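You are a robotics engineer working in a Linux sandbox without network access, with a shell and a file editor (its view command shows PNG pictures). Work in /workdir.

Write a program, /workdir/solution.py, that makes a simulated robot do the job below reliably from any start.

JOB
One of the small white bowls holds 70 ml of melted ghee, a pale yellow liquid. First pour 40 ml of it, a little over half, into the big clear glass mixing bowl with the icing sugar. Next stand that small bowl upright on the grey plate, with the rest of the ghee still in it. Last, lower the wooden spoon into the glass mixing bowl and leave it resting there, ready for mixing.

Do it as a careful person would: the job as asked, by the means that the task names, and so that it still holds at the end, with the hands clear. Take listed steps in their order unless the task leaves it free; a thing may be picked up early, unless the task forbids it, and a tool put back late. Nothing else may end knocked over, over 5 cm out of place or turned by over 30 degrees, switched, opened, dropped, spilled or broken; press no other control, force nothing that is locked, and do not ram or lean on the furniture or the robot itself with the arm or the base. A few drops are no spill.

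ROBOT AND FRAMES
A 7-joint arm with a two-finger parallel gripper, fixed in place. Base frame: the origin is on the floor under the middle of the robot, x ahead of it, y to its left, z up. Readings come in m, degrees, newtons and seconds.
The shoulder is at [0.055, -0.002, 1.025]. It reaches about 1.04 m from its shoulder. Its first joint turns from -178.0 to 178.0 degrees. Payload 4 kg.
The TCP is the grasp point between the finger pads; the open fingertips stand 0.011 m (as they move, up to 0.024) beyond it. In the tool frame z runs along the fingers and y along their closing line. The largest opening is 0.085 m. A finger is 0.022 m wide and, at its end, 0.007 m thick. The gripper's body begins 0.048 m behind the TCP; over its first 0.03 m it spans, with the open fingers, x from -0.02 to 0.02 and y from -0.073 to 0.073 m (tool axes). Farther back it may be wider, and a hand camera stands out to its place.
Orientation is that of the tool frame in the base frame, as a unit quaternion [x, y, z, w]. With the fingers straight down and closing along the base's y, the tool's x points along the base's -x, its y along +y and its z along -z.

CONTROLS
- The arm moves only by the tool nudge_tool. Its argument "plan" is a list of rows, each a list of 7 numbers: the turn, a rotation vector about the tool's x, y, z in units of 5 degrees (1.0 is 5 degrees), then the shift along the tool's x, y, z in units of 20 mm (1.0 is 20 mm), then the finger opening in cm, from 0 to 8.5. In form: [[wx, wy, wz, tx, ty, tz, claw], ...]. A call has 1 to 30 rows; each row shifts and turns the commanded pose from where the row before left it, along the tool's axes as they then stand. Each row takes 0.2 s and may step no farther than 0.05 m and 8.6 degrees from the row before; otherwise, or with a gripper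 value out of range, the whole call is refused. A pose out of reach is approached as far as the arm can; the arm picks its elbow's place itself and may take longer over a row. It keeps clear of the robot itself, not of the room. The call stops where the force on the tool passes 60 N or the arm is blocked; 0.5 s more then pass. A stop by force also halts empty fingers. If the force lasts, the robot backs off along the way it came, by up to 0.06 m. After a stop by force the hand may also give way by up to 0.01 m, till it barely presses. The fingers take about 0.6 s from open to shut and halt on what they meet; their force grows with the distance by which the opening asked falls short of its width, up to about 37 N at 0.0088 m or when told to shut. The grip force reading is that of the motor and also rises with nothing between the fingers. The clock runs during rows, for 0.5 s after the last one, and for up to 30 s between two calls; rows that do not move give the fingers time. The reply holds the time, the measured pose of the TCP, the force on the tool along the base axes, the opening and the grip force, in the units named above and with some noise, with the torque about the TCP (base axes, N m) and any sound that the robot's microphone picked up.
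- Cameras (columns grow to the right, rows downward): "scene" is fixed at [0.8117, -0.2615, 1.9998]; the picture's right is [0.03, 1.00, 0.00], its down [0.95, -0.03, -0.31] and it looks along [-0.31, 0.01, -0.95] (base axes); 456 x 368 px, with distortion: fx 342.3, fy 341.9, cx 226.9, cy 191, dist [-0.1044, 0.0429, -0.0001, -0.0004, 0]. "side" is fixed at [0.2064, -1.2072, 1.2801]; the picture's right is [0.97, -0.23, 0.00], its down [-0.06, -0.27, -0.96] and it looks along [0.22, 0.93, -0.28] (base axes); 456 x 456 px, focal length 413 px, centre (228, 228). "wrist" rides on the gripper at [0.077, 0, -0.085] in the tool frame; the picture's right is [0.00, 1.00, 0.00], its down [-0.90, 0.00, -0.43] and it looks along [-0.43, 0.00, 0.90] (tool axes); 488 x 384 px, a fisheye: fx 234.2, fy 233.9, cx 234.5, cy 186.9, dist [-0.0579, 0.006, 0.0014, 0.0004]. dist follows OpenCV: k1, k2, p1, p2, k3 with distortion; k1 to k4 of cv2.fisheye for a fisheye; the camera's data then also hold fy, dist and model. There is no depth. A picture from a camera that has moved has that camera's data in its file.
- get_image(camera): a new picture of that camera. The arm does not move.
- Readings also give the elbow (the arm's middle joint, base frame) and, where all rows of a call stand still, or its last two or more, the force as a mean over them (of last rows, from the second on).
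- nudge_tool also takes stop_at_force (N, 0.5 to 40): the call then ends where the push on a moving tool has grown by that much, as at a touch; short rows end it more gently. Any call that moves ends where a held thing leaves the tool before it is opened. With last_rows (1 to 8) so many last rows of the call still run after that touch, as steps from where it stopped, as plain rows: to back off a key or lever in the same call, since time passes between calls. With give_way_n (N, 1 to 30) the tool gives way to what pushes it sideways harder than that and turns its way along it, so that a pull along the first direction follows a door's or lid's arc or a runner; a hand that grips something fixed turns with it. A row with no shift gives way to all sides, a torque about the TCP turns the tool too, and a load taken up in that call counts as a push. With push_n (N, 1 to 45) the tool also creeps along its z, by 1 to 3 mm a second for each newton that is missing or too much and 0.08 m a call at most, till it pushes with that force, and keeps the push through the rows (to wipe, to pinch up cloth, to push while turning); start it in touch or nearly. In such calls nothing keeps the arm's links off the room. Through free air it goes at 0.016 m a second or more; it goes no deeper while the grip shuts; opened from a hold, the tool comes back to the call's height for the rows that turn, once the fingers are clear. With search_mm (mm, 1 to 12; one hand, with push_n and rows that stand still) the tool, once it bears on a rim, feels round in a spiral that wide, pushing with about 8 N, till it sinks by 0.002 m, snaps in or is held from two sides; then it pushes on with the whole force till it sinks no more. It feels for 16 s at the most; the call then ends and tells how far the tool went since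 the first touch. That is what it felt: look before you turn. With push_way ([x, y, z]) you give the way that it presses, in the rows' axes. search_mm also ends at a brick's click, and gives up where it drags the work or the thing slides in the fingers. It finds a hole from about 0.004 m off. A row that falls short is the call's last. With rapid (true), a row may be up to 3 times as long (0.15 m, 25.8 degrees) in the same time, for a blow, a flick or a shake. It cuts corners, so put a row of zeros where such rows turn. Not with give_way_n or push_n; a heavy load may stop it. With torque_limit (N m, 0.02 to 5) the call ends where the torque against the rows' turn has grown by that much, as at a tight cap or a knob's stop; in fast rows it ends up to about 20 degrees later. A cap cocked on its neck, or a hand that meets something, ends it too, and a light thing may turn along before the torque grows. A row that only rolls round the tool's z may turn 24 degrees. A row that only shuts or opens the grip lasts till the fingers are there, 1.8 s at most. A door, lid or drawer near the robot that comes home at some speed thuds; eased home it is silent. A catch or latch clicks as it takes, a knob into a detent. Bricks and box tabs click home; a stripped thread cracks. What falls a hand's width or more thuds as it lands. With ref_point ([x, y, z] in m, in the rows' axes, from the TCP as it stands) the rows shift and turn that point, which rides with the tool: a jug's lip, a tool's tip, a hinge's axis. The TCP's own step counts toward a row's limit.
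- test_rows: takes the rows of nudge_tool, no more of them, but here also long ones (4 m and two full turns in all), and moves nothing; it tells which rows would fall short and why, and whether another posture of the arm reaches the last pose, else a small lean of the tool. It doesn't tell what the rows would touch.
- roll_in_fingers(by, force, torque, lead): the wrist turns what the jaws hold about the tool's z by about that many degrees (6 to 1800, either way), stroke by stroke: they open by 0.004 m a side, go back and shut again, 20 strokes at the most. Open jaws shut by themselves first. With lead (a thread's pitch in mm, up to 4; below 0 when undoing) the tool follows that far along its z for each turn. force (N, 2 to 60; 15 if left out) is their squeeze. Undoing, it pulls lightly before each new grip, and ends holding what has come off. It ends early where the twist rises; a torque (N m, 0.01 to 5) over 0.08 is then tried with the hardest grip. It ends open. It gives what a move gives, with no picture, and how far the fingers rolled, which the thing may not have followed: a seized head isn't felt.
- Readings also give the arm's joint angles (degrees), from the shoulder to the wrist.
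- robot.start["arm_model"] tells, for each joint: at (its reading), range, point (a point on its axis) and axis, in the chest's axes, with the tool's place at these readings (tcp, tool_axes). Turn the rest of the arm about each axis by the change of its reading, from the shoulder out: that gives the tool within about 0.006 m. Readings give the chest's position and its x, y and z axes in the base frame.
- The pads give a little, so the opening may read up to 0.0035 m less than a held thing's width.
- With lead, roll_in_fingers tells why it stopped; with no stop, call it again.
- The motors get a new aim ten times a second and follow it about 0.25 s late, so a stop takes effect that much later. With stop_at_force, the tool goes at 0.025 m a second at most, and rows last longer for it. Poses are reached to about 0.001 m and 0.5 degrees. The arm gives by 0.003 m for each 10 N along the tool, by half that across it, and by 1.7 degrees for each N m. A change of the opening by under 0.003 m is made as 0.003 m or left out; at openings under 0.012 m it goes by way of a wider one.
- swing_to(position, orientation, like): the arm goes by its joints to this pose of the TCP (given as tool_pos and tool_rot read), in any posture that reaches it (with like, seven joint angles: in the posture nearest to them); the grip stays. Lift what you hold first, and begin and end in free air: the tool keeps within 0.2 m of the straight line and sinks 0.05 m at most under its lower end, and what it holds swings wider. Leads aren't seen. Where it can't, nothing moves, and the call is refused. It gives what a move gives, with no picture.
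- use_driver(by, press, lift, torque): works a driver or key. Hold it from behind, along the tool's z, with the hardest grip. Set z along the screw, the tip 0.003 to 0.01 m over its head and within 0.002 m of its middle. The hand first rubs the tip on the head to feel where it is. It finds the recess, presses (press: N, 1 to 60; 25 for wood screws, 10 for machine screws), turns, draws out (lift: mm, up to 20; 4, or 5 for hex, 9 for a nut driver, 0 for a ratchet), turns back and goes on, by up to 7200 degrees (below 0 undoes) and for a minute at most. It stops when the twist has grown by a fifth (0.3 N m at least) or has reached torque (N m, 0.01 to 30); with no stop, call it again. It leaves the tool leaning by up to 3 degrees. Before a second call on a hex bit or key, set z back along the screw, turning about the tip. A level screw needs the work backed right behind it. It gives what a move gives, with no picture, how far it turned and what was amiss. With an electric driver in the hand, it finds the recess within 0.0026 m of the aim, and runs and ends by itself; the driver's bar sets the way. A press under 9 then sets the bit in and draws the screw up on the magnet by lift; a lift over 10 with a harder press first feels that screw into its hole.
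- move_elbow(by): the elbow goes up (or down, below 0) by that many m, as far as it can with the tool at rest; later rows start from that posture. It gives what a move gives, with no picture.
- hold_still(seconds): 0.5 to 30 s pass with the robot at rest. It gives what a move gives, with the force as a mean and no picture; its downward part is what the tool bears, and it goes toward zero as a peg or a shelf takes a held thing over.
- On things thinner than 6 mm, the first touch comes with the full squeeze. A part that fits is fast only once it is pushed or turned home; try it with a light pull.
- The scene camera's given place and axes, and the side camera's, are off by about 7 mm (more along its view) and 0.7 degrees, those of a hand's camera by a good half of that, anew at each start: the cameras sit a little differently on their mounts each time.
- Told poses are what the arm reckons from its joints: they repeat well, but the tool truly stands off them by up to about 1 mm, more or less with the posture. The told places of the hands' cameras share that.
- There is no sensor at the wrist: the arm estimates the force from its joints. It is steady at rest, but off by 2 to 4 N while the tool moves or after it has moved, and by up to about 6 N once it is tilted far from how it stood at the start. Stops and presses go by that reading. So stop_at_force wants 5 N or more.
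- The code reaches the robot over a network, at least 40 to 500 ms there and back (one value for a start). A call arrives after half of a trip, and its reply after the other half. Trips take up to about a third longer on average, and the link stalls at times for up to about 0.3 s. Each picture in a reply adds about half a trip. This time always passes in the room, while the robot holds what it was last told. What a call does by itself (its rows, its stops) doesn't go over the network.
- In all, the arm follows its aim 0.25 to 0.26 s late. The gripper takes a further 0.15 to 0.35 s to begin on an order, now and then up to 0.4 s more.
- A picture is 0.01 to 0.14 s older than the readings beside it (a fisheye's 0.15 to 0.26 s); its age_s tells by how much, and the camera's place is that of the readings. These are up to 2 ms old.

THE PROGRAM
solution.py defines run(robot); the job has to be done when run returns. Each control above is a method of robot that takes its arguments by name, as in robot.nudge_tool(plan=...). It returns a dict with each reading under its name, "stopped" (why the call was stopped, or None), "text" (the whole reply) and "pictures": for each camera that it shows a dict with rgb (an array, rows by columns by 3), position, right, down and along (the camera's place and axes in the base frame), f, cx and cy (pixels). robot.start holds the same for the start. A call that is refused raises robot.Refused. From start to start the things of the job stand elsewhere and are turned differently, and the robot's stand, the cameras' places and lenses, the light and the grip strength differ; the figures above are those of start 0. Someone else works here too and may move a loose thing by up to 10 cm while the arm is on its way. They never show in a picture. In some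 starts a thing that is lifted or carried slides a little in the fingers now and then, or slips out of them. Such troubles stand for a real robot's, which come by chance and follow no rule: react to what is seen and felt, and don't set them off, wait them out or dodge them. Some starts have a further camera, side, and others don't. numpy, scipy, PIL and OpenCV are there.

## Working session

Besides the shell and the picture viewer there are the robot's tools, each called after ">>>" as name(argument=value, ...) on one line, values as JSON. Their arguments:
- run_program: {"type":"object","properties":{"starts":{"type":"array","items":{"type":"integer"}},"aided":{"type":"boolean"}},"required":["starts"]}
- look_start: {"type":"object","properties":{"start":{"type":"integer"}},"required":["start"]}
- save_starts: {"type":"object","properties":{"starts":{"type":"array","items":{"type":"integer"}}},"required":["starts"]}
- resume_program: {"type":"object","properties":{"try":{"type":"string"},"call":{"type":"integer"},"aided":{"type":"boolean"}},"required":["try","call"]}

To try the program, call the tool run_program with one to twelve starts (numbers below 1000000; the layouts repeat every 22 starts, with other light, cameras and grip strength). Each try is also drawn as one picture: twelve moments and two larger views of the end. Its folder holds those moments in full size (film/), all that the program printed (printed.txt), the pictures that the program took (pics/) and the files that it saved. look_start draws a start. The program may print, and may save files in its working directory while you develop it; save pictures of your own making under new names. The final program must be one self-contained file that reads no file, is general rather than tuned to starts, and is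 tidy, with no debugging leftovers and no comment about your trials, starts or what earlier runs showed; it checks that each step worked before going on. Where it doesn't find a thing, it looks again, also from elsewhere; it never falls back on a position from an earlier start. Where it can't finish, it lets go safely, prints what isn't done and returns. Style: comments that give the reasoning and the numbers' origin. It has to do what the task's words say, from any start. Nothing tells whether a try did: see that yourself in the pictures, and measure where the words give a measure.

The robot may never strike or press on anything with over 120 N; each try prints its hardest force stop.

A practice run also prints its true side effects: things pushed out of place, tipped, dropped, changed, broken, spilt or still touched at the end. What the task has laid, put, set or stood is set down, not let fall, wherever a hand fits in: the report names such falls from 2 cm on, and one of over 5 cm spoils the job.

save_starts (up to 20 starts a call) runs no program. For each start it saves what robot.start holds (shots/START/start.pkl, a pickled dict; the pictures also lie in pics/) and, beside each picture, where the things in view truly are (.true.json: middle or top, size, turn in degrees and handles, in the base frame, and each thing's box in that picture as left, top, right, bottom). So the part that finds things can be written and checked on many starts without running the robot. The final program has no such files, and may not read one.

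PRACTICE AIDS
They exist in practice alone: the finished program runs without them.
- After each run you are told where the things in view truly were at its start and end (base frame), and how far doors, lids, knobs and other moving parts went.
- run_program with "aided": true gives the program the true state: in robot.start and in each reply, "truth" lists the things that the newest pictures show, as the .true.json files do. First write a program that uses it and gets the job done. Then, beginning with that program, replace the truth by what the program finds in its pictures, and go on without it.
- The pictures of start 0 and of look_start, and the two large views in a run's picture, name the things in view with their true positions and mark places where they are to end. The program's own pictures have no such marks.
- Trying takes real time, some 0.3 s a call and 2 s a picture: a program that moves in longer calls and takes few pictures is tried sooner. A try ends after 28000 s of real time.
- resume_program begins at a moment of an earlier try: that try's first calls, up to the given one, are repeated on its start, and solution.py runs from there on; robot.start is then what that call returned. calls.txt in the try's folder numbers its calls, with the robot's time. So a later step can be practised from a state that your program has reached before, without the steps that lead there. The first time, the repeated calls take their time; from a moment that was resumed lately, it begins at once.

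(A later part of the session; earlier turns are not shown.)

```bash
cd /workdir; cat src/e_plans.py
```

```text
# ---------------------------------------------------------------- plans for the small bowl

CARRY_HEIGHT = 1.06     # of the rim: the foot then clears the mixing bowl by 0.027
LIP_HEIGHT = 1.01       # while pouring: 0.033 over the mixing bowl's rim
PINCH_OPENING = 0.024   # 0.009 to each side of the wall, and narrow enough between neighbours
BOWL_BODY = np.vstack([0.049 * spokes(24), 0.03 * spokes(12) - UP * BOWL_HEIGHT])


def pinch_pose(bowl, lean, depth):
    """The tool on the wall of the standing bowl, with the lower finger corner this deep.

    The pads lie flat on the flared wall. In that plane the fingers lean by `lean`, and the
    place on the rim is the one where this lean points away from the robot, for reach.
    """
    flare, lean = np.radians([BOWL_FLARE, lean])
    round_rim = turn(UP, bearing(outward(bowl.p)) + 180 - np.degrees(np.arctan2(np.tan(lean), np.sin(flare))))
    radial, along = round_rim[:, 0], -round_rim[:, 1]
    down = -np.sin(flare) * radial - np.cos(flare) * UP
    corner = FINGERTIP * np.cos(lean) + FINGER_HALF_WIDTH * np.sin(lean)
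    # Set back by 0.0065, the part of the pads that overlaps the wall is centred on the spot.
    place = bowl.p + BOWL_WALL_RADIUS * radial + (depth - corner) * down - 0.0065 * along
    return Pose(place, axes_from(np.cos(lean) * down + np.sin(lean) * along, along))


def bowl_in_hand(tool, bowl):
    """The bowl in the tool frame, with its x pointing from the fingers to the lip."""
    return tool.inverse() @ Pose(bowl.p, axes_from(bowl.R[:, 2], tool.R[:, 1]))


def overlap(held):
    """How far below the rim the lower finger corner lies."""
    corners = [[x, 0, FINGERTIP] for x in (-FINGER_HALF_WIDTH, FINGER_HALF_WIDTH)]
    return -held.inverse().points(corners)[:, 2].min()


def level(place, yaw):
    """The level bowl; yaw 0 has its lip pointing away from the robot."""
    return Pose(place, turn(UP, bearing(outward(place)) + yaw))


def yaw_of(bowl):
    return wrapped(bearing(bowl.R[:, 0]) - bearing(outward(bowl.p)))


def tipped(ready, tilt):
    """The bowl tipped from its level pose `ready`; the lip only sinks, till it is low."""
    lip = at_height(ready.p + BOWL_WALL_RADIUS * ready.R[:, 0], np.interp(tilt, [0, 35], [ready.p[2], LIP_HEIGHT]))
    axes = ready.R @ turn(Y, tilt)
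    return Pose(lip - BOWL_WALL_RADIUS * axes[:, 0], axes)


def lifted(bowl, held):
    """The bowl at carrying height over its place, or as near to that as the arm reaches."""
    return drawn_in(Pose(at_height(bowl.p, CARRY_HEIGHT), bowl.R) @ held.inverse()) @ held


def plan_pour(held, mixing, most_inward=0.07):
    """The level pose to pour from: the lip over the middle, or as near to it as reach allows."""
    out = outward(mixing.p)
    for inward, yaw in itertools.product(np.arange(0, most_inward + 0.001, 0.005), (-80, -70, -90, -60, -100)):
        axes = turn(UP, bearing(out) + yaw)
        # The stream lands about 0.01 beyond the lip.
        ready = Pose(at_height(mixing.p, CARRY_HEIGHT) - inward * out - (BOWL_WALL_RADIUS + 0.01) * axes[:, 0], axes)
        if reachable(*(tipped(ready, tilt) @ held.inverse() for tilt in (0, 20, 40, 62))):
            return ready
    return None


def plan_stand(held, place):
    """The bowl standing with its rim at this place; near the robot the hand must turn aside."""
    for yaw in sorted(range(-180, 40, 10), key=lambda a: abs(a + 72)):
        bowl = level(place, yaw)
        if reachable((bowl + UP * -0.01) @ held.inverse(), lifted(bowl, held) @ held.inverse()):
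            return bowl
    return None


def plan_pinch(bowl, depth, mixing, next_place):
    """The most upright pinch that reaches, for that one holds best against the bowl's weight.

    If it can, it leaves reach to spare: each degree that the bowl slides round costs 0.007.
    """
    for most_inward, lean in itertools.product((0.01, 0.025, 0.045), range(22, 50, 3)):
        tool = pinch_pose(bowl, lean, depth)
        held = bowl_in_hand(tool, bowl)
        raised = lifted(tool @ held, held)
        if (reachable(tool, tool + UP * 0.05, raised @ held.inverse()) and apart(raised.p, bowl.p) < 0.04
                and apart(raised.p, mixing.p) > min(apart(bowl.p, mixing.p) - 0.002, MIXING_RADIUS + 0.075)
                and (next_place != MIXING_BOWL or plan_pour(held, mixing, most_inward))):
            return tool
    raise Trouble("the bowl of ghee or the mixing bowl is out of reach")


def arc(start, goal, spacing):
    """Level poses of the bowl on a way round the robot, which keeps it in reach."""
    ends = np.array([[apart(b.p, SHOULDER), bearing(outward(b.p)), b.p[2], yaw_of(b)] for b in (start, goal)])
    ends[1, 3] = ends[0, 3] + wrapped(ends[1, 3] - ends[0, 3])
    radius, swept, _, turned = ends[0, 0], *np.abs(ends[1] - ends[0])[1:]
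    length = max(np.linalg.norm(goal.p - start.p), np.radians(swept) * radius, turned * 0.006)
    return [level(at_height(SHOULDER + r * heading(a), z), yaw)
            for r, a, z, yaw in np.linspace(*ends, int(length / spacing) + 2)[1:]]


# ---------------------------------------------------------------- plans for the spoon

SPOON_OPENING = 0.035
SPOON_CARRY_HEIGHT = 1.05       # of its lowest point: the head may droop by 0.07 over the mixing bowl
SPOON_ENTRY_HEIGHT = 1.00       # likewise, for the last look before it goes in
# At rest in the mixing bowl the head lies on the glass and the handle on the rim: the spoon
# then slopes by 29 degrees, with its middle 0.052 off the bowl's axis. Let go steeper, it slides.
REST_SLOPE, REST_OFFSET, REST_HEIGHT = 29.0, 0.052, 0.940
Rest = namedtuple("Rest", "awkward side roll")
SPOON_ENDS = np.array([[-SPOON_HALF, 0, 0], [SPOON_HALF, 0, 0]])
# Outermost points of the hand camera, of the box opposite it and of the wrist (tool frame).
HAND_BULK = np.array([[x, y, z] for x, ys, zs in ((0.098, (-0.02, 0.02), (-0.077, -0.107)),
                                                  (-0.054, (-0.025, 0.025), (-0.077, -0.112)),
                                                  (0.0, (-0.04, 0.04), (-0.12, -0.16)))
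                      for y in ys for z in zs])


def spoon_grip(along, lean, flipped):
    """The tool in the lying spoon's frame: fingers leaning toward the head by `lean`."""
    z = turn(Y, -lean) @ -UP
    lean = np.radians(lean)
    corner = FINGERTIP * np.cos(lean) + FINGER_HALF_WIDTH * abs(np.sin(lean))
    # The handle is so low that the fingertips must graze the worktop to get round it. Aimed
    # 0.0015 into it, they press with about 3 N. The handle runs through their last 0.008.
    place = at_height(along * X - 0.016 * z, corner - 0.0015 - SPOON_HANDLE_RADIUS)
    return Pose(place, axes_from(z, -X if flipped else X))


def resting(mixing, side, roll):
    """The spoon at rest, its handle `side` degrees round from pointing away from the robot."""
    toward_handle = bearing(outward(mixing.p)) + side
    return Pose(at_height(mixing.p + REST_OFFSET * heading(toward_handle), REST_HEIGHT),
                turn(UP, toward_handle + 180) @ turn(Y, REST_SLOPE) @ turn(X, roll))


def spoon_aloft(tool, held, height):
    """The tool raised till the spoon's lowest point is at this height, and within reach."""
    return drawn_in(tool + UP * (height - (tool @ held).points(SPOON_ENDS)[:, 2].min()))


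def hand_and_glass(tool, mixing):
    """For each outer point of the hand: its height, and how far it is outside the mixing bowl's glass."""
    points = tool.points(np.vstack([HAND_BULK, *hand_parts(SPOON_OPENING)[::2]]))
    wall = np.interp(points[:, 2], MIXING_WALL[1:, 1], MIXING_WALL[1:, 0])
    return points[:, 2], np.linalg.norm(points[:, :2] - mixing.p[:2], axis=1) - wall


def plan_rest(held, mixing):
    """The easiest way to lay the spoon in with this grip, or None.

    The handle sticks out by 0.045, so it is kept from pointing at the wall behind the bowl.
    """
    ways = itertools.product(range(60, 301, 15), range(-40, 41, 10))
    for rest in sorted(Rest((roll / 20) ** 2 + ((side - 180) / 90) ** 4, side, roll) for side, roll in ways):
        tool = resting(mixing, rest.side, rest.roll) @ held.inverse()
        entry = spoon_aloft(tool, held, SPOON_ENTRY_HEIGHT)
        if not reachable(tool, tool + UP * 0.03, entry, spoon_aloft(tool, held, SPOON_CARRY_HEIGHT)):
            continue
        # The hand keeps 0.01 off the glass and over the sugar, which is 0.925 high.
        height, outside = hand_and_glass(tool, mixing)
        if apart(entry.p, tool.p) < 0.07 and np.all((height > MIXING_RIM + 0.01) | (outside < -0.01) & (height > 0.935)):
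            return rest
    return None


def spoon_grips(spoon, mixing):
    """The grips that reach the lying spoon, as (awkwardness, tool pose), the easiest first.

    Easiest is a slight pen grip near the middle, with the camera on the side of the head.
    """
    grips = itertools.product(np.arange(-0.075, 0.041, 0.02), range(-45, 46, 5), (False, True))
    for awkward, *grip in sorted((((along + 0.035) / 0.04) ** 2 + ((lean - 10) / 25) ** 2 + 3 * flipped,
                                  along, lean, flipped) for along, lean, flipped in grips):
        tool = spoon @ spoon_grip(*grip)
        height, outside = hand_and_glass(tool, mixing)
        if (reachable(tool, tool + UP * 0.07, spoon_aloft(tool, tool.inverse() @ spoon, SPOON_CARRY_HEIGHT))
                and tool.points(HAND_BULK)[:, 2].min() > COUNTER + 0.04
                and np.all((height > MIXING_RIM + 0.01) | (outside > 0.04))):
            yield awkward, tool


def plan_spoon_grip(spoon, mixing):
    """The grip that best serves both to take the spoon and to lay it in; else any that takes it."""
    least, best = np.inf, None
    farther = mixing + 0.008 * outward(mixing.p)        # two sightings may differ by that
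    for awkward, tool in spoon_grips(spoon, mixing):
        if awkward >= least:
            break
        rest = plan_rest(tool.inverse() @ spoon, farther)
        awkward += rest.awkward if rest else 100
        if awkward < least:
            least, best = awkward, tool
    if best is None:
        raise Trouble("the spoon is out of reach")
    return best
```

```bash
cd /workdir; cat src/f_job.py | head -420
```

```text
# ---------------------------------------------------------------- the job

# Doubts for fit_bowl: shift (3), turn (3), depth of the ghee. In the hand (tool axes) the
# bowl can only slide and turn in the plane of the pads, till it hangs by its rim and droops.
STANDING = [0.006, 0.006, 0.003, 0, 0, 0, 0.004]
PINCHED = [0.004, 0, 0.005, 0, 5.0, 0, 0.004]
DROOPING = [0.008, 0.001, 0.010, 4.0, 9.0, 1.0, 0.004]
BOWL_SURE = 0.55        # score from which a fit is believed
LEAST_OVERLAP = 0.014   # with less of the wall between the pads, the bowl is gripped anew
POUR_TOLERANCE = 2.0    # ml; about as well as the level can be read
TOUCH = 6.0             # N; the force reading wanders by up to 4 N in a move
CREEP = 0.002           # per row; a stop comes 0.25 s late, which then adds 8 N at most
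MOST_SETBACKS = 14


class Cook:
    """The three steps. Each can be begun again after `recover`."""

    def __init__(self, robot):
        self.arm = Arm(robot)
        self.scene = View(robot.start["pictures"]["scene"])     # the newest scene picture
        self.where = {}         # per thing, the pose in which it was last seen
        self.holding = None     # the thing in the hand,
        self.held = None        # its pose in the tool frame
        self.taken_from = None  # and its pose before it was lifted
        self.ml = 70.0          # ghee in the small bowl as last read; at first, as the job says
        self.ml_to_keep = None
        self.misread = 0.0      # how much too deep the ghee looks with the present grip

    # -- finding things

    def spot(self, thing, view, middle, half_span):
        pose, score = thing.find(view, middle, half_span)
        print(f"#spot {thing.name} {score:.2f} {np.round(pose.p[:2] * 1000)}")
        if score >= thing.sure:
            self.where[thing] = pose
        return score >= thing.sure

    def search(self, thing):
        """With an empty hand: find the thing from afar."""
        worktop = (SHOULDER + 0.25 * X, 0.95)
        if thing not in self.where and self.spot(thing, self.scene, *worktop):
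            return
        # Look at its last place and then round the mixing bowl, which stands in the middle of
        # the work. The hand stays near the robot, off the walls, and each move also uncovers
        # something for the scene camera.
        ahead = bearing(outward(self.where.get(MIXING_BOWL, self.arm.pose).p))
        targets = [self.where[thing].p] if thing in self.where else []
        targets += [SHOULDER + r * heading(ahead + a) for r, a in ((0.7, 10), (0.45, 45), (0.45, -40), (0.3, 0))]
        for target in targets:
            self.arm.swing(*viewpoint(at_height(target, COUNTER), 0.38))
            if self.spot(thing, self.arm.hand_view(), target, 0.45):
                return
            self.scene = self.arm.scene_view()
            if self.spot(thing, self.scene, *worktop):
                return
        raise Trouble(f"the {thing.name} was not found")

    def know(self, *things):
        for thing in things:
            if thing not in self.where:
                self.search(thing)

    def look_at(self, thing, distance):
        """With an empty hand: bring the thing's place up to date from nearby."""
        self.know(thing)
        for _ in range(2):
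            self.arm.swing(*viewpoint(self.where[thing].p, distance))
            view = self.arm.hand_view()
            if self.spot(thing, view, self.where[thing].p, 0.2):
                return view
            self.search(thing)
        raise Trouble(f"the {thing.name} can't be made out from nearby")

    def glimpse(self, thing, view):
        """With a full hand: look for the thing near its last place, for it is moved by 0.1 at most."""
        before = self.where[thing].p
        return self.spot(thing, view, before, 0.14) or self.spot(thing, self.arm.scene_view(), before, 0.14)

    def confirm(self, thing, view):
        if not self.glimpse(thing, view):
            del self.where[thing]
            raise Trouble(f"the {thing.name} is not where it was")

    # -- the small bowl

    def see_standing_bowl(self, view, expected):
        fit = fit_bowl(view, expected, depth_of(self.ml), expected, STANDING)
        print(f"#standing {fit.score:.2f} ml {ml_at(fit.depth):.1f} {np.round((fit.pose.p - expected.p) * 1000, 1)}")
        if fit.score < BOWL_SURE:
            raise Trouble("the bowl of ghee does not stand where it should")
        return fit.pose

    def examine_bowl(self):
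        """The standing bowl's place and content, to about 0.001 and 1 ml.

        The hand camera sits a few mm off its told place. That error turns with the hand and
        the bowl doesn't, so two pictures with the hand rolled either way tell the two apart.
        """
        foot = PLATE_WELL if self.bowl_is_on_plate() else COUNTER
        self.look_at(GHEE, 0.25)
        rough = at_height(self.where[GHEE].p, foot + BOWL_HEIGHT)
        rows, sides, amounts = [], [], []
        for pose in viewpoint(rough, 0.13, rolls=(-50, 50)):
            self.arm.follow([pose])
            view = self.arm.hand_view()
            fit = fit_bowl(view, Pose(rough), depth_of(self.ml), Pose(rough), STANDING)
            if fit.score < BOWL_SURE:
                raise Trouble("the bowl of ghee can't be made out from nearby")
            rows.append(np.column_stack([X, Y, -view.R]))
            sides.append(fit.pose.p - rough)
            amounts.append(ml_at(fit.depth))
        dx, dy, *shift = np.linalg.lstsq(np.vstack(rows), np.concatenate(sides), rcond=None)[0]
        if np.linalg.norm(self.arm.camera_shift + shift) > 0.013:
            raise Trouble("the bowl of ghee was moved between two pictures")
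        self.arm.camera_shift += shift
        self.where[GHEE], self.ml = Pose(rough + [dx, dy, 0]), np.mean(amounts)
        print(f"#examine shift {self.arm.camera_shift * 1000} ml {amounts}")

    def bowl_is_on_plate(self):
        return GHEE in self.where and PLATE in self.where and apart(self.where[GHEE].p, self.where[PLATE].p) < 0.035

    def take_bowl(self, next_place):
        self.examine_bowl()
        if self.ml_to_keep is None:
            self.ml_to_keep = self.ml - TO_POUR
        bowl = self.where[GHEE]
        # As deep as the fingers go without dipping into the ghee, and the wall stays straight.
        depth = min(depth_of(self.ml) - 0.001, 0.028)
        tool = plan_pinch(bowl, depth, self.where[MIXING_BOWL], next_place)
        self.arm.opening = PINCH_OPENING
        for height, step, touch in ((depth + 0.02, 0.03, None), (0, 0.01, TOUCH)):
            if self.arm.follow([tool + UP * height], step, touch=touch):
                raise Trouble("the fingers met something beside the bowl")
            if apart(self.see_standing_bowl(self.arm.hand_view(), bowl).p, bowl.p) > 0.005:
                raise Trouble("the bowl of ghee was moved")
        self.arm.set_opening(0)
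        if not 0.003 < self.arm.width < 0.010:      # the wall is 0.005 to 0.007 thick
            raise Trouble("the fingers missed the bowl's wall")
        self.holding, self.held, self.misread = GHEE, bowl_in_hand(tool, bowl), 0.0
        self.taken_from = self.bowl()
        # A little way first: over the neighbours, and low enough for a slip to do no harm.
        for goal in (self.bowl() + UP * 0.015, self.bowl() + UP * 0.06, lifted(self.bowl(), self.held)):
            self.move_bowl([goal], step=0.012)
            self.check_bowl()

    def bowl(self):
        return self.arm.pose @ self.held

    def move_bowl(self, path, step=0.02, turn_step=4.0, touch=None):
        """0.1 m and 20 degrees a second keep the ghee's swell well under the rim."""
        return self.arm.follow([drawn_in(pose @ self.held.inverse()) for pose in path], step, turn_step, touch)

    def check_bowl(self, least_overlap=LEAST_OVERLAP):
        """See how the bowl sits in the fingers. Returns the picture and the ghee's depth."""
        if self.arm.width < 0.002:
            raise Trouble("the bowl slipped out of the fingers")
        view, depth = self.arm.hand_view(), depth_of(self.ml) + self.misread
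        fit = fit_bowl(view, self.bowl(), depth, self.arm.pose, PINCHED)
        if fit.score < 0.85 or overlap(bowl_in_hand(self.arm.pose, fit.pose)) < 0.01:
            loose = fit_bowl(view, self.bowl(), depth, self.arm.pose, DROOPING)
            print(f"#loose {fit.score:.2f} {loose.score:.2f}")
            fit = loose if loose.score > fit.score + 0.05 else fit
        if fit.score < BOWL_SURE:
            raise Trouble("the bowl in the hand can't be made out")
        self.held = bowl_in_hand(self.arm.pose, fit.pose)
        print(f"#bowl overlap {overlap(self.held) * 1000:.1f} tilt {angle_between(fit.pose.R[:, 2], UP):.1f} ml {ml_at(fit.depth):.1f} score {fit.score:.2f} w {self.arm.width} {np.round(self.held.p * 1000, 1)}")
        if overlap(self.held) < least_overlap:
            raise Trouble("the bowl is sliding out of the fingers")
        view.hide(self.bowl().points(BOWL_BODY), margin=6)
        return view, fit.depth - self.misread

    def carry_bowl(self, goal):
        """In short legs, with a look at the grip between them."""
        *stops, end = arc(self.bowl(), goal, 0.17)
        for stop in stops:
            self.move_bowl(arc(self.bowl(), stop, 0.02))
            # Going back for a new grip only pays while there is more to pour, or the way is shorter.
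            turn_back = self.excess() > POUR_TOLERANCE or apart(stop.p, self.taken_from.p) < apart(stop.p, goal.p)
            self.check_bowl(LEAST_OVERLAP if turn_back else 0)
        self.move_bowl(arc(self.bowl(), end, 0.02))

    def lower_bowl(self, standing):
        """From a little over its place, down till it touches. Returns whether it is low enough."""
        self.move_bowl([standing + UP * 0.012], step=0.012)
        touched = self.move_bowl([standing + UP * -0.008], step=CREEP, touch=TOUCH)
        print(f"#set down {touched} gap {(self.bowl().p[2] - standing.p[2]) * 1000:.1f}")
        return self.bowl().p[2] < standing.p[2] + 0.007

    def release_bowl(self, standing):
        self.where[GHEE] = Pose(at_height(self.bowl().p, standing.p[2]))
        self.arm.set_opening(PINCH_OPENING)
        self.holding = None
        self.arm.follow([drawn_in(self.arm.pose + UP * 0.045)], step=0.015)

    def excess(self):
        return self.ml - self.ml_to_keep

    def read_level(self):
        """Hold the bowl level and still. Returns the picture and the ghee's depth."""
        for _ in range(4):
            self.arm.wait(1.5)      # the ghee sways for about a second
            reading = self.check_bowl(0)
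            if angle_between(self.bowl().R[:, 2], UP) < 2.5:
                return reading
            self.move_bowl([level(self.bowl().p, yaw_of(self.bowl()))])
        raise Trouble("the bowl does not stay level in the fingers")

    def settle_over_mixing_bowl(self):
        """Hold the bowl where it is poured from. Returns that pose and the ghee's depth."""
        depth = None
        for _ in range(6):
            ready = plan_pour(self.held, self.where[MIXING_BOWL])
            if ready is None:
                raise Trouble("with this grip the mixing bowl is out of reach")
            if depth is not None and apart(ready.p, self.bowl().p) < 0.02:
                self.move_bowl([ready])
                return ready, depth
            self.carry_bowl(ready)
            view, depth = self.read_level()
            self.confirm(MIXING_BOWL, view)
        raise Trouble("the bowl does not come to rest over the mixing bowl")

    def tip_bowl(self, ready, tilt):
        """Briskly to just short of the brink, slowly on to the tilt, and back once it has run."""
        brink = min(tilt_to_keep(self.ml), tilt) - 6
        self.move_bowl([tipped(ready, t) for t in np.linspace(0, brink, 12)[1:]])
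        self.move_bowl([tipped(ready, t) for t in np.linspace(brink, tilt, 14)[1:]])
        self.arm.wait(2.0)
        self.move_bowl([tipped(ready, t) for t in np.linspace(tilt, 0, 16)[1:]])

    def pour_ghee(self):
        self.know(MIXING_BOWL, GHEE, PLATE)
        self.take_bowl(MIXING_BOWL)
        more_tilt = 0.0     # than the table says, as learnt from the last pour with this grip
        while self.excess() > POUR_TOLERANCE:
            if more_tilt > 10:
                raise Trouble("the ghee does not run as it should")
            ready, depth = self.settle_over_mixing_bowl()
            if overlap(self.held) < LEAST_OVERLAP:
                raise Trouble("the bowl is sliding out of the fingers")
            # In the hand only half of the shoreline shows, so only changes of its depth are used.
            self.misread += depth - depth_of(self.ml)
            # Too much can't be taken back, so a long pour stops a sixth short.
            aim = self.ml_to_keep + (self.excess() / 6 if self.excess() > 12 else 0)
            tilt = tilt_to_keep(aim) + more_tilt
            self.tip_bowl(ready, tilt)
            self.ml = aim       # the next fit starts from this
            self.ml = ml_at(self.read_level()[1])
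            print(f"#tilt {tilt:.1f} aim {aim:.1f} after {self.ml:.1f} misread {self.misread * 1000:.1f} keep {self.ml_to_keep:.1f}")
            more_tilt = tilt - tilt_to_keep(self.ml)
        print(f"Poured about {TO_POUR - self.excess():.0f} ml of ghee; {self.ml:.0f} ml are left.")

    def bring_bowl_to_plate(self):
        """Returns the bowl's pose on the plate, once it stands there, still in the fingers."""
        if overlap(self.held) < LEAST_OVERLAP + 0.003:      # the way is long, and a new grip can be deeper now
            raise Trouble("the bowl has slid too far for the way to the plate")
        for _ in range(5):
            standing = plan_stand(self.held, at_height(self.where[PLATE].p, PLATE_WELL + BOWL_HEIGHT))
            if standing is None:
                raise Trouble("with this grip the plate is out of reach")
            if apart(self.bowl().p, standing.p) > 0.06:
                self.move_bowl([lifted(self.bowl(), self.held)])
                self.carry_bowl(lifted(standing, self.held))
                self.check_bowl(0)
            # From this low the plate shows round the bowl.
            self.move_bowl([standing + UP * 0.04], step=0.015)
            self.confirm(PLATE, self.check_bowl(0)[0])
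            if apart(self.where[PLATE].p, standing.p) < 0.012:
                standing.p[:2] = self.where[PLATE].p[:2]
                low_enough = self.lower_bowl(standing)
                self.spot(PLATE, self.check_bowl(0)[0], standing.p, 0.14)
                if low_enough and apart(self.where[PLATE].p, standing.p) < 0.02:
                    return standing
                self.move_bowl([self.bowl() + UP * 0.04], step=0.015)
        raise Trouble("the bowl does not come to stand in the middle of the plate")

    def stand_bowl_on_plate(self):
        if self.holding is None:
            self.look_at(PLATE, 0.3)
            self.look_at(GHEE, 0.25)
        if self.holding or not self.bowl_is_on_plate():
            if self.holding is None:
                self.take_bowl(PLATE)
            self.release_bowl(self.bring_bowl_to_plate())
            self.arm.opening = 0.085
            self.arm.follow([drawn_in(Pose(at_height(self.arm.pose.p, 1.02), self.arm.pose.R))])
            view = self.arm.hand_view()
            self.where[GHEE] = self.see_standing_bowl(view, self.where[GHEE])
            view.hide(self.where[GHEE].points(BOWL_BODY))
            self.confirm(PLATE, view)
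            if not self.bowl_is_on_plate():
                raise Trouble("the bowl is not in the middle of the plate")
        print("The small bowl stands on the plate.")

    # -- the spoon

    def see_lying_spoon(self, expected):
        """From just above it: the spoon's line is seen well, its ends only roughly."""
        model = SpoonModel(self.arm.hand_view())
        spoon, score = model.fit(expected, expected, [0.001, 0.005, 0, 0, 0, 1.5])
        print(f"#spoon lying {score:.2f} {apart(spoon.p, expected.p) * 1000:.1f} along {model.shift_along(spoon) * 1000:.0f}")
        if score < 0.35 or apart(spoon.p, expected.p) > 0.02 or abs(model.shift_along(spoon)) > 0.025:
            raise Trouble("the spoon is not where it was")
        return spoon

    def take_spoon(self):
        self.look_at(SPOON, 0.28)
        spoon = self.where[SPOON]
        held = plan_spoon_grip(spoon, self.where[MIXING_BOWL]).inverse() @ spoon
        self.arm.set_opening(SPOON_OPENING)
        self.arm.swing(spoon @ held.inverse() + UP * 0.05)
        spoon = self.see_lying_spoon(spoon)
        tool = spoon @ held.inverse()
        self.arm.follow([tool + UP * 0.02], step=0.02)
        self.arm.follow([tool], step=CREEP, touch=TOUCH)
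        if self.arm.pose.p[2] > tool.p[2] + 0.004:
            raise Trouble("the fingers met something beside the spoon")
        self.see_lying_spoon(spoon)
        self.arm.set_opening(0)
        if not 0.008 < self.arm.width < 0.018:      # the handle is 0.012 thick
            raise Trouble("the fingers missed the spoon")
        self.holding, self.held, self.taken_from = SPOON, held, spoon
        self.arm.follow([drawn_in(tool + UP * 0.04)], step=0.015)

    def carry_spoon(self, spoon):
        """Up, and across till it is over this pose."""
        start, goal = (spoon_aloft(tool, self.held, SPOON_CARRY_HEIGHT)
                       for tool in (self.arm.pose, spoon @ self.held.inverse()))
        self.arm.follow([start], step=0.025)
        self.arm.glide(goal, np.vstack([self.held.points(SPOON_ENDS), HAND_BULK]))

    def set_spoon_down(self, spoon):
        """Down till it bears. An end that touches first gives way, by turning in the fingers."""
        tool = spoon @ self.held.inverse()
        self.arm.follow([drawn_in(tool + UP * 0.02)], step=0.005, touch=TOUCH)
        if self.arm.pose.p[2] > tool.p[2] + 0.025:
            raise Trouble("something is in the way under the spoon")
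        touched = self.arm.follow([drawn_in(tool + UP * -0.015)], step=CREEP, touch=TOUCH)
        print(f"#spoon down {touched} {np.round((self.arm.pose.p - tool.p) * 1000)} lean {np.degrees(np.arcsin(self.held.R[2, 0])):.0f}")
        self.arm.set_opening(SPOON_OPENING)
        self.holding = None
        self.arm.follow([self.arm.pose + self.arm.pose.R[:, 2] * -0.03], step=0.015)

    def fetch_spoon_nearer(self):
        """Lay it up to 0.15 toward the plate: between two things on the worktop there is worktop."""
        plate, spoon = self.where[PLATE].p, self.taken_from
        room = min(apart(p, plate) for p in (spoon.p, *spoon.points(SPOON_ENDS))) - PLATE_RADIUS - 0.04
        if room < 0.02:
            raise Trouble("no grip brings the spoon into the mixing bowl")
        nearer = spoon + min(room, 0.15) * unit(at_height(plate - spoon.p, 0))
        self.arm.follow([drawn_in(nearer @ self.held.inverse() + UP * 0.04)], step=0.015)
        self.where[SPOON] = self.taken_from = nearer
        self.set_spoon_down(nearer)

    def bring_spoon_to_mixing_bowl(self):
        """Returns the pose in which it will rest, once it hangs over that."""
        for _ in range(4):
            mixing = self.where[MIXING_BOWL]
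            rest = plan_rest(self.held, mixing)
            if rest is None:
                raise Trouble("with this grip the mixing bowl is out of reach")
            spoon = resting(mixing, rest.side, rest.roll)
            self.carry_spoon(spoon)
            self.arm.follow([spoon_aloft(spoon @ self.held.inverse(), self.held, SPOON_ENTRY_HEIGHT)], step=0.025)
            if self.arm.width < 0.006:
                raise Trouble("the spoon slipped out of the fingers")
            # Only a piece of the rim shows from here, so a small difference means nothing.
            self.glimpse(MIXING_BOWL, self.arm.hand_view())
            if apart(self.where[MIXING_BOWL].p, mixing.p) < 0.025:
                return spoon
        raise Trouble("the spoon does not come to rest over the mixing bowl")

    def spoon_is_in(self):
        """With an empty hand: look for the spoon, leaning in the mixing bowl at any side."""
        self.arm.opening = 0.085
        model, mixing = SpoonModel(self.look_at(MIXING_BOWL, 0.3)), self.where[MIXING_BOWL]
        poses = [resting(mixing, side, 0) for side in range(0, 360, 2)]
        rough = poses[model.scores(np.array([p.p for p in poses]), np.array([p.R for p in poses])).argmax()]
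        _, score = model.fit(rough, mixing, [0.012, 0.012, 0.003, 2, 2, 6])
        print(f"#spoon in {score:.2f}")
        return score >= SPOON.sure

    def lay_spoon_in(self):
        if not self.spoon_is_in():
            self.take_spoon()
            if plan_rest(self.held, self.where[MIXING_BOWL]) is None:
                self.fetch_spoon_nearer()
                self.take_spoon()
            self.set_spoon_down(self.bring_spoon_to_mixing_bowl())
            if not self.spoon_is_in():
                raise Trouble("the spoon is not seen in the mixing bowl")
        print("The spoon rests in the mixing bowl.")

    # -- when something goes wrong

    def recover(self):
        """Put back what is held, open the hand and raise it."""
        self.arm.wait(1.0)      # fingers that have lost their hold shut meanwhile
        if self.arm.width < 0.002:
            self.holding = None
        if self.holding == GHEE:
            home = plan_stand(self.held, self.taken_from.p) or self.taken_from
            if apart(self.bowl().p, home.p) > 0.02:
                self.move_bowl([lifted(level(self.bowl().p, yaw_of(self.bowl())), self.held)])
                self.move_bowl(arc(self.bowl(), lifted(home, self.held), 0.02) + [home + UP * 0.06])
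            if not self.lower_bowl(home):
                raise Trouble("something is in the way under the bowl")
            self.release_bowl(home)
        elif self.holding == SPOON:
            if apart((self.arm.pose @ self.held).p, self.taken_from.p) > 0.04:
                self.carry_spoon(self.taken_from)
            self.set_spoon_down(self.taken_from)
        self.arm.set_opening(max(self.arm.opening, PINCH_OPENING))
        self.arm.rise()
        self.arm.set_opening(0.085)


def run(robot):
    cook = Cook(robot)
```

```bash
cd /workdir; cat src/f_job.py | tail -n +421
```

```text
    steps = [("pour 40 ml of ghee into the mixing bowl", cook.pour_ghee),
             ("stand the small bowl on the plate", cook.stand_bowl_on_plate),
             ("lay the spoon into the mixing bowl", cook.lay_spoon_in)]
    for setbacks in range(MOST_SETBACKS + 1):
        try:
            if setbacks:
                cook.recover()
            while steps and setbacks < MOST_SETBACKS:
                steps[0][1]()
                del steps[0]
            break
        except (Trouble, robot.Refused) as trouble:
            print(f"Could not yet {steps[0][0]}: {trouble}.")
    for task, _ in steps:
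        print(f"Not done: {task}.")
```

```bash
cd /workdir; cat src/b_vision.py
```

```text
# ---------------------------------------------------------------- pictures

def sample(image, pixels, order=1, mode="nearest"):
    return map_coordinates(image, [pixels[..., 1], pixels[..., 0]], order=order, mode=mode)


class View:
    """One picture with its camera. `shift` corrects the camera's place, in its own axes."""

    def __init__(self, picture, shift=(0, 0, 0)):
        self.rgb = np.asarray(picture["rgb"], np.float32)
        axes = np.column_stack([picture["right"], picture["down"], picture["along"]])
        self.R = Rotation.from_matrix(axes).as_matrix()
        self.place = np.array(picture["position"], float) + self.R @ shift
        self.focal = np.array([picture["f"], picture.get("fy", picture["f"])])
        self.middle = np.array([picture["cx"], picture["cy"]])
        self.dist = np.array(picture.get("dist", np.zeros(5)), float)
        self.fisheye = picture.get("model") == "fisheye"
        # The corners of a fisheye's picture are black.
        lit = cv2.blur(self.rgb.max(axis=2), (3, 3)) > (8 if self.fisheye else -1)
        self.usable = cv2.erode(lit.astype(np.uint8), np.ones((9, 9), np.uint8))

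    def project(self, points):
        x, y, z = np.moveaxis((np.asarray(points, float) - self.place) @ self.R, -1, 0)
        if self.fisheye:
            r = np.hypot(x, y) + 1e-12
            t = np.minimum(np.arctan2(r, z), 1.6)
            gain = t * np.polyval([*self.dist[3::-1], 1], t * t) / r
            u, v = x * gain, y * gain
        else:
            k1, k2, p1, p2, k3 = self.dist
            x, y = (np.clip(c / np.maximum(z, 1e-3), -1.5, 1.5) for c in (x, y))
            rr = x * x + y * y
            gain = np.polyval([k3, k2, k1, 1], rr)
            u = x * gain + 2 * p1 * x * y + p2 * (rr + 2 * x * x)
            v = y * gain + 2 * p2 * x * y + p1 * (rr + 2 * y * y)
        return np.stack([u, v], -1) * self.focal + self.middle

    def hide(self, points, margin=4):
        """Leave out the part of the picture that this convex body covers."""
        hull = cv2.convexHull(np.round(self.project(points)).astype(np.int32))
        cv2.fillConvexPoly(self.usable, hull, 0)
        cv2.polylines(self.usable, [hull], True, 0, 2 * margin)

    def sees(self, pixels):
        return sample(self.usable, pixels, order=0, mode="constant") > 0

    def balanced(self):
        """Colours as shares of the picture's own white, which takes out exposure and cast."""
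        colours = self.rgb[self.usable > 0][::7]
        plain = colours[colours.min(axis=1) >= 0.75 * colours.max(axis=1)]
        # The brightest fifth of the unsaturated pixels is the white worktop or crockery.
        level = plain.sum(axis=1)
        return self.rgb / plain[level >= np.percentile(level, 80)].mean(axis=0)


class Plan:
    """A picture redrawn as seen from straight above, true to scale for things at one height.

    It covers a square of `half_span` round `middle`, and a border for the thing's own size.
    """

    def __init__(self, view, height, middle, half_span, border, cell):
        self.cell, self.height = cell, height
        n = int((half_span + border) / cell)
        dy, dx = np.mgrid[-n:n + 1, -n:n + 1] * cell
        self.places = at_height(middle, height) + np.stack([dx, dy, np.zeros_like(dx)], -1)
        self.inside = np.maximum(np.abs(dx), np.abs(dy)) <= half_span
        pixels = view.project(self.places).astype(np.float32)
        self.seen = view.sees(pixels)
        self.rgb = cv2.remap(view.balanced(), pixels[..., 0], pixels[..., 1], cv2.INTER_LINEAR)

    def best(self, score):
        cell = np.unravel_index(np.argmax(np.where(self.inside, score, -1)), score.shape)
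        return Pose(self.places[cell]), float(score[cell])

    def band_mean(self, values, inner, outer, least_seen):
        """Per place, the mean of the seen values in a band round it; less if little is seen."""
        n = int(np.ceil(outer / self.cell))
        r = np.hypot(*np.mgrid[-n:n + 1, -n:n + 1]) * self.cell
        band = ((r >= inner) & (r <= outer)).astype(np.float32)
        total, seen = (cv2.filter2D(np.float32(v), -1, band / band.sum(), borderType=cv2.BORDER_CONSTANT)
                       for v in (values * self.seen, self.seen))
        return total / np.maximum(seen, least_seen)

    def ring_votes(self, radius, vote, least_seen):
        """Per place, the mean over a circle round it of vote(slope across, slope along).

        The slopes are those of the log colours, per cell, so shade doesn't weaken them.
        """
        smooth = cv2.GaussianBlur(np.log(self.rgb + 0.1), (0, 0), 0.8)
        dx, dy = (cv2.Sobel(smooth, cv2.CV_32F, *d) / 8 for d in ((1, 0), (0, 1)))
        seen = cv2.erode(self.seen.astype(np.float32), np.ones((3, 3), np.uint8))
        total, count = np.zeros_like(seen), np.zeros_like(seen)
        directions = spokes(48).astype(np.float32)
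        for nx, ny, _ in directions:
            votes = vote(dx * nx + dy * ny, dy * nx - dx * ny) * seen
            back = np.float32([[1, 0, -nx * radius / self.cell], [0, 1, -ny * radius / self.cell]])
            total += cv2.warpAffine(votes, back, seen.shape[::-1])
            count += cv2.warpAffine(seen, back, seen.shape[::-1])
        return total / np.maximum(count, least_seen * len(directions))


def nudged(expected, pivot, trials):
    """Origins and axes of the expected pose after each row's shift and turn about `pivot`."""
    turns = Rotation.from_rotvec(np.radians(trials[:, 3:6]) @ pivot.R.T).as_matrix()
    return pivot.p + trials[:, :3] @ pivot.R.T + turns @ (expected.p - pivot.p), turns @ expected.R


def best_trial(merits, spread, count):
    """Draw trials, keep the best, and draw again round those; once for each merit function."""
    random = np.random.default_rng(0)
    trials = random.normal(size=(3 * count, len(spread)))       # in units of the spread
    for merit in merits:
        # Of two that match equally, the one nearer the expected pose wins.
        order = np.argsort(0.004 * (trials ** 2).sum(axis=1) - merit(trials * spread))
        best = trials[order[:count // 30]]
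        scatter = 0.5 * np.cov(best.T) + 0.05 ** 2 * np.eye(len(spread))
        drawn = np.repeat(best, 30, axis=0)
        trials = np.vstack([best, drawn + random.multivariate_normal(0 * best[0], scatter, len(drawn))])
    return best[0] * spread


# Each finder searches a square round `middle` and returns its best pose with a score from
# 0 to about 1.

def find_mixing_bowl(view, middle, half_span):
    """The glass rim is a thin ring of streaks of either sign, with white sugar under it."""
    rim, floor = (Plan(view, z, middle, half_span, MIXING_RADIUS, 0.004) for z in (MIXING_RIM, COUNTER + 0.03))

    def streak(across, along):
        return np.clip((np.abs(across).max(axis=2) - 3 * np.abs(along).max(axis=2)) / 0.025 - 0.2, 0, 1)

    # The sugar may be hidden, so only what is seen not to be white counts against a place.
    other = floor.rgb.min(axis=2) < np.maximum(0.55, 0.8 * floor.rgb.max(axis=2))
    sugar = np.clip((1 - floor.band_mean(other, 0, 0.06, 1.0)) / 0.6, 0, 1)
    return rim.best(rim.ring_votes(MIXING_RADIUS, streak, 0.4) * sugar)


def find_plate(view, middle, half_span):
    """An even grey disc, darker than the worktop all round."""
    plan = Plan(view, PLATE_RIM, middle, half_span, PLATE_RADIUS, 0.004)

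    def brighter_outside(across, along):
        return np.clip((across.mean(axis=2) - 2 * np.abs(along.mean(axis=2))) / 0.03, 0, 1)

    top, low = plan.rgb.max(axis=2), plan.rgb.min(axis=2)
    grey = (low > 0.82 * top) & (top > 0.3) & (top < 0.85)
    edge = plan.ring_votes(PLATE_RADIUS, brighter_outside, 0.4)
    return plan.best(edge * plan.band_mean(grey, 0.06, 0.09, 0.25))


def find_ghee(view, middle, half_span):
    """A dull yellow disc ringed with white. The pose is that of the bowl on the worktop.

    Ghee takes out over half of the blue and some of the rest; the flours in the ramekins
    are brighter and paler, the pistachios greener, the dark worktop has no white round it.
    """
    plan = Plan(view, COUNTER + BOWL_HEIGHT - 0.025, middle, half_span, 0.05, 0.003)
    red, green, blue = np.moveaxis(plan.rgb + 0.02, -1, 0)
    yellowness, redness = np.log(green / blue), np.log(red / green)
    ghee = (np.clip((yellowness - 0.15) / 0.4, 0, 1) * np.clip((0.85 - green) / 0.25, 0, 1)
            * np.clip(2 - np.abs(redness - 0.09) / 0.1, 0, 1))
    white = (np.abs(yellowness) < 0.2) & (np.abs(redness) < 0.2) & (green > 0.4)
    pose, score = plan.best(plan.band_mean(ghee, 0, 0.027, 0.7) * plan.band_mean(white, 0.039, 0.047, 0.7))
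    return pose + UP * 0.025, score


def woodness(rgb):
    """Near 1 for the spoon's orange, under half for granite and floor, 0 for red or yellow."""
    red, green, blue = np.moveaxis(rgb, -1, 0)
    warm = np.clip(np.minimum(red - green, green - blue) / 0.16, 0, 1)
    return warm * np.clip((0.55 - (green - blue)) / 0.15, 0, 1)


class SpoonModel:
    """Rates poses of the spoon: wood within its outline and none beside it."""

    def __init__(self, view):
        self.view, self.wood = view, cv2.GaussianBlur(woodness(view.balanced()), (0, 0), 0.6)
        x, y = np.mgrid[-0.165:0.166:0.006, -0.039:0.04:0.003].reshape(2, -1)
        on = self.covers(x, y, 0)
        used = on | self.covers(x, y, 0.015) & ~self.covers(x, y, 0.003)
        self.on, self.head = on[used], x[used] > 0.07
        # The edge of the hollow head stands 0.006 above the handle's axis.
        self.points = np.column_stack([x[used], y[used], 0.002 + 0.004 * self.head])

    @staticmethod
    def covers(x, y, grow):
        middle, length, width = SPOON_HEAD
        handle = (np.abs(y) < SPOON_HANDLE_RADIUS + grow) & (x >= -SPOON_HALF - grow) & (x <= middle)
        return handle | (np.hypot((x - middle) / (length + grow), y / (width + grow)) <= 1)

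    def scores(self, origins, axes, least_seen=(0.7, 0.7)):
        """`least_seen`: the shares of head and handle that should show; 0 leaves one out."""
        pixels = self.view.project(origins[:, None] + self.points @ axes.transpose(0, 2, 1))
        seen = self.view.sees(pixels)
        wood = sample(self.wood, pixels) * seen

        def mean(part, least):
            return wood[:, part].sum(axis=1) / np.maximum(seen[:, part].sum(axis=1), least * part.sum())

        ends = [mean(self.on & end, least) - mean(~self.on & end, least / 2)
                for end, least in zip((self.head, ~self.head), least_seen) if least]
        return np.prod(np.maximum(ends, 0), axis=0) ** (1 / len(ends))

    def fit(self, expected, pivot, spread):
        """The best pose near the expected one, judged by the parts that the hand leaves in view."""
        seen = self.view.sees(self.view.project(expected.points(self.points)))
        shares = [seen[self.on & end].mean() for end in (self.head, ~self.head)]
        least_seen = [0.8 * share * (share > least) for share, least in zip(shares, (0.4, 0.1))]
        if not any(least_seen):
            return expected, 0.0

        def merit(trials):
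            return self.scores(*nudged(expected, pivot, trials), least_seen)

        best = best_trial([merit] * 5, np.array(spread), 300)[None]
        origins, axes = nudged(expected, pivot, best)
        return Pose(origins[0], axes[0]), float(merit(best)[0])

    def shift_along(self, pose):
        """How far the spoon lies ahead of this pose, told by its neck or its tail if either shows."""
        x, y = np.mgrid[-0.27:0.27:0.003, -0.021:0.022:0.003].reshape(2, -1)
        pixels = self.view.project(pose.points(np.column_stack([x, y, 0 * x])))
        wood, seen = sample(self.wood, pixels), self.view.sees(pixels)
        # Each point votes by its side of the line between the woodiest and the rest.
        votes = np.sign(wood - np.percentile(wood[seen], [40, 95]).mean()) * seen
        shifts = np.arange(-0.12, 0.121, 0.003)
        # A shift must be borne out by one point in five along the handle.
        return max(shifts, key=lambda s: votes[self.covers(x - s, y, 0)].sum() - abs(s) / 0.003 * 0.8)


def find_spoon(view, middle, half_span):
    """The head is a blob of wood; from each of the best blobs the handle is tried all round."""
    plan = Plan(view, COUNTER + 0.012, middle, half_span + SPOON_HEAD[0], 0.05, 0.003)
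    wood, model = woodness(plan.rgb), SpoonModel(view)
    blobs = plan.band_mean(wood, 0, 0.02, 0.5) - plan.band_mean(wood, 0.038, 0.048, 0.5)
    axes = np.array([turn(UP, yaw) for yaw in range(0, 360, 2)])
    found = []
    for _ in range(10):
        head = plan.best(blobs)[0].p
        blobs[np.linalg.norm(plan.places - head, axis=2) < 0.025] = -1
        origins = at_height(head, COUNTER + SPOON_HANDLE_RADIUS) - SPOON_HEAD[0] * axes[:, :, 0]
        scores = model.scores(origins, axes)
        found.append((scores.max(), Pose(origins[scores.argmax()], axes[scores.argmax()])))
    rough = max(found, key=lambda f: f[0])[1]
    pose, _ = model.fit(rough, rough, [0.006, 0.003, 0, 0, 0, 1.5])
    return pose, float(model.scores(pose.p[None], pose.R[None])[0])


# `sure` is the score from which a finding is believed.
Thing = namedtuple("Thing", "name find sure")
GHEE = Thing("bowl of ghee", find_ghee, 0.5)
MIXING_BOWL = Thing("mixing bowl", find_mixing_bowl, 0.45)
PLATE = Thing("plate", find_plate, 0.55)
SPOON = Thing("wooden spoon", find_spoon, 0.42)
```

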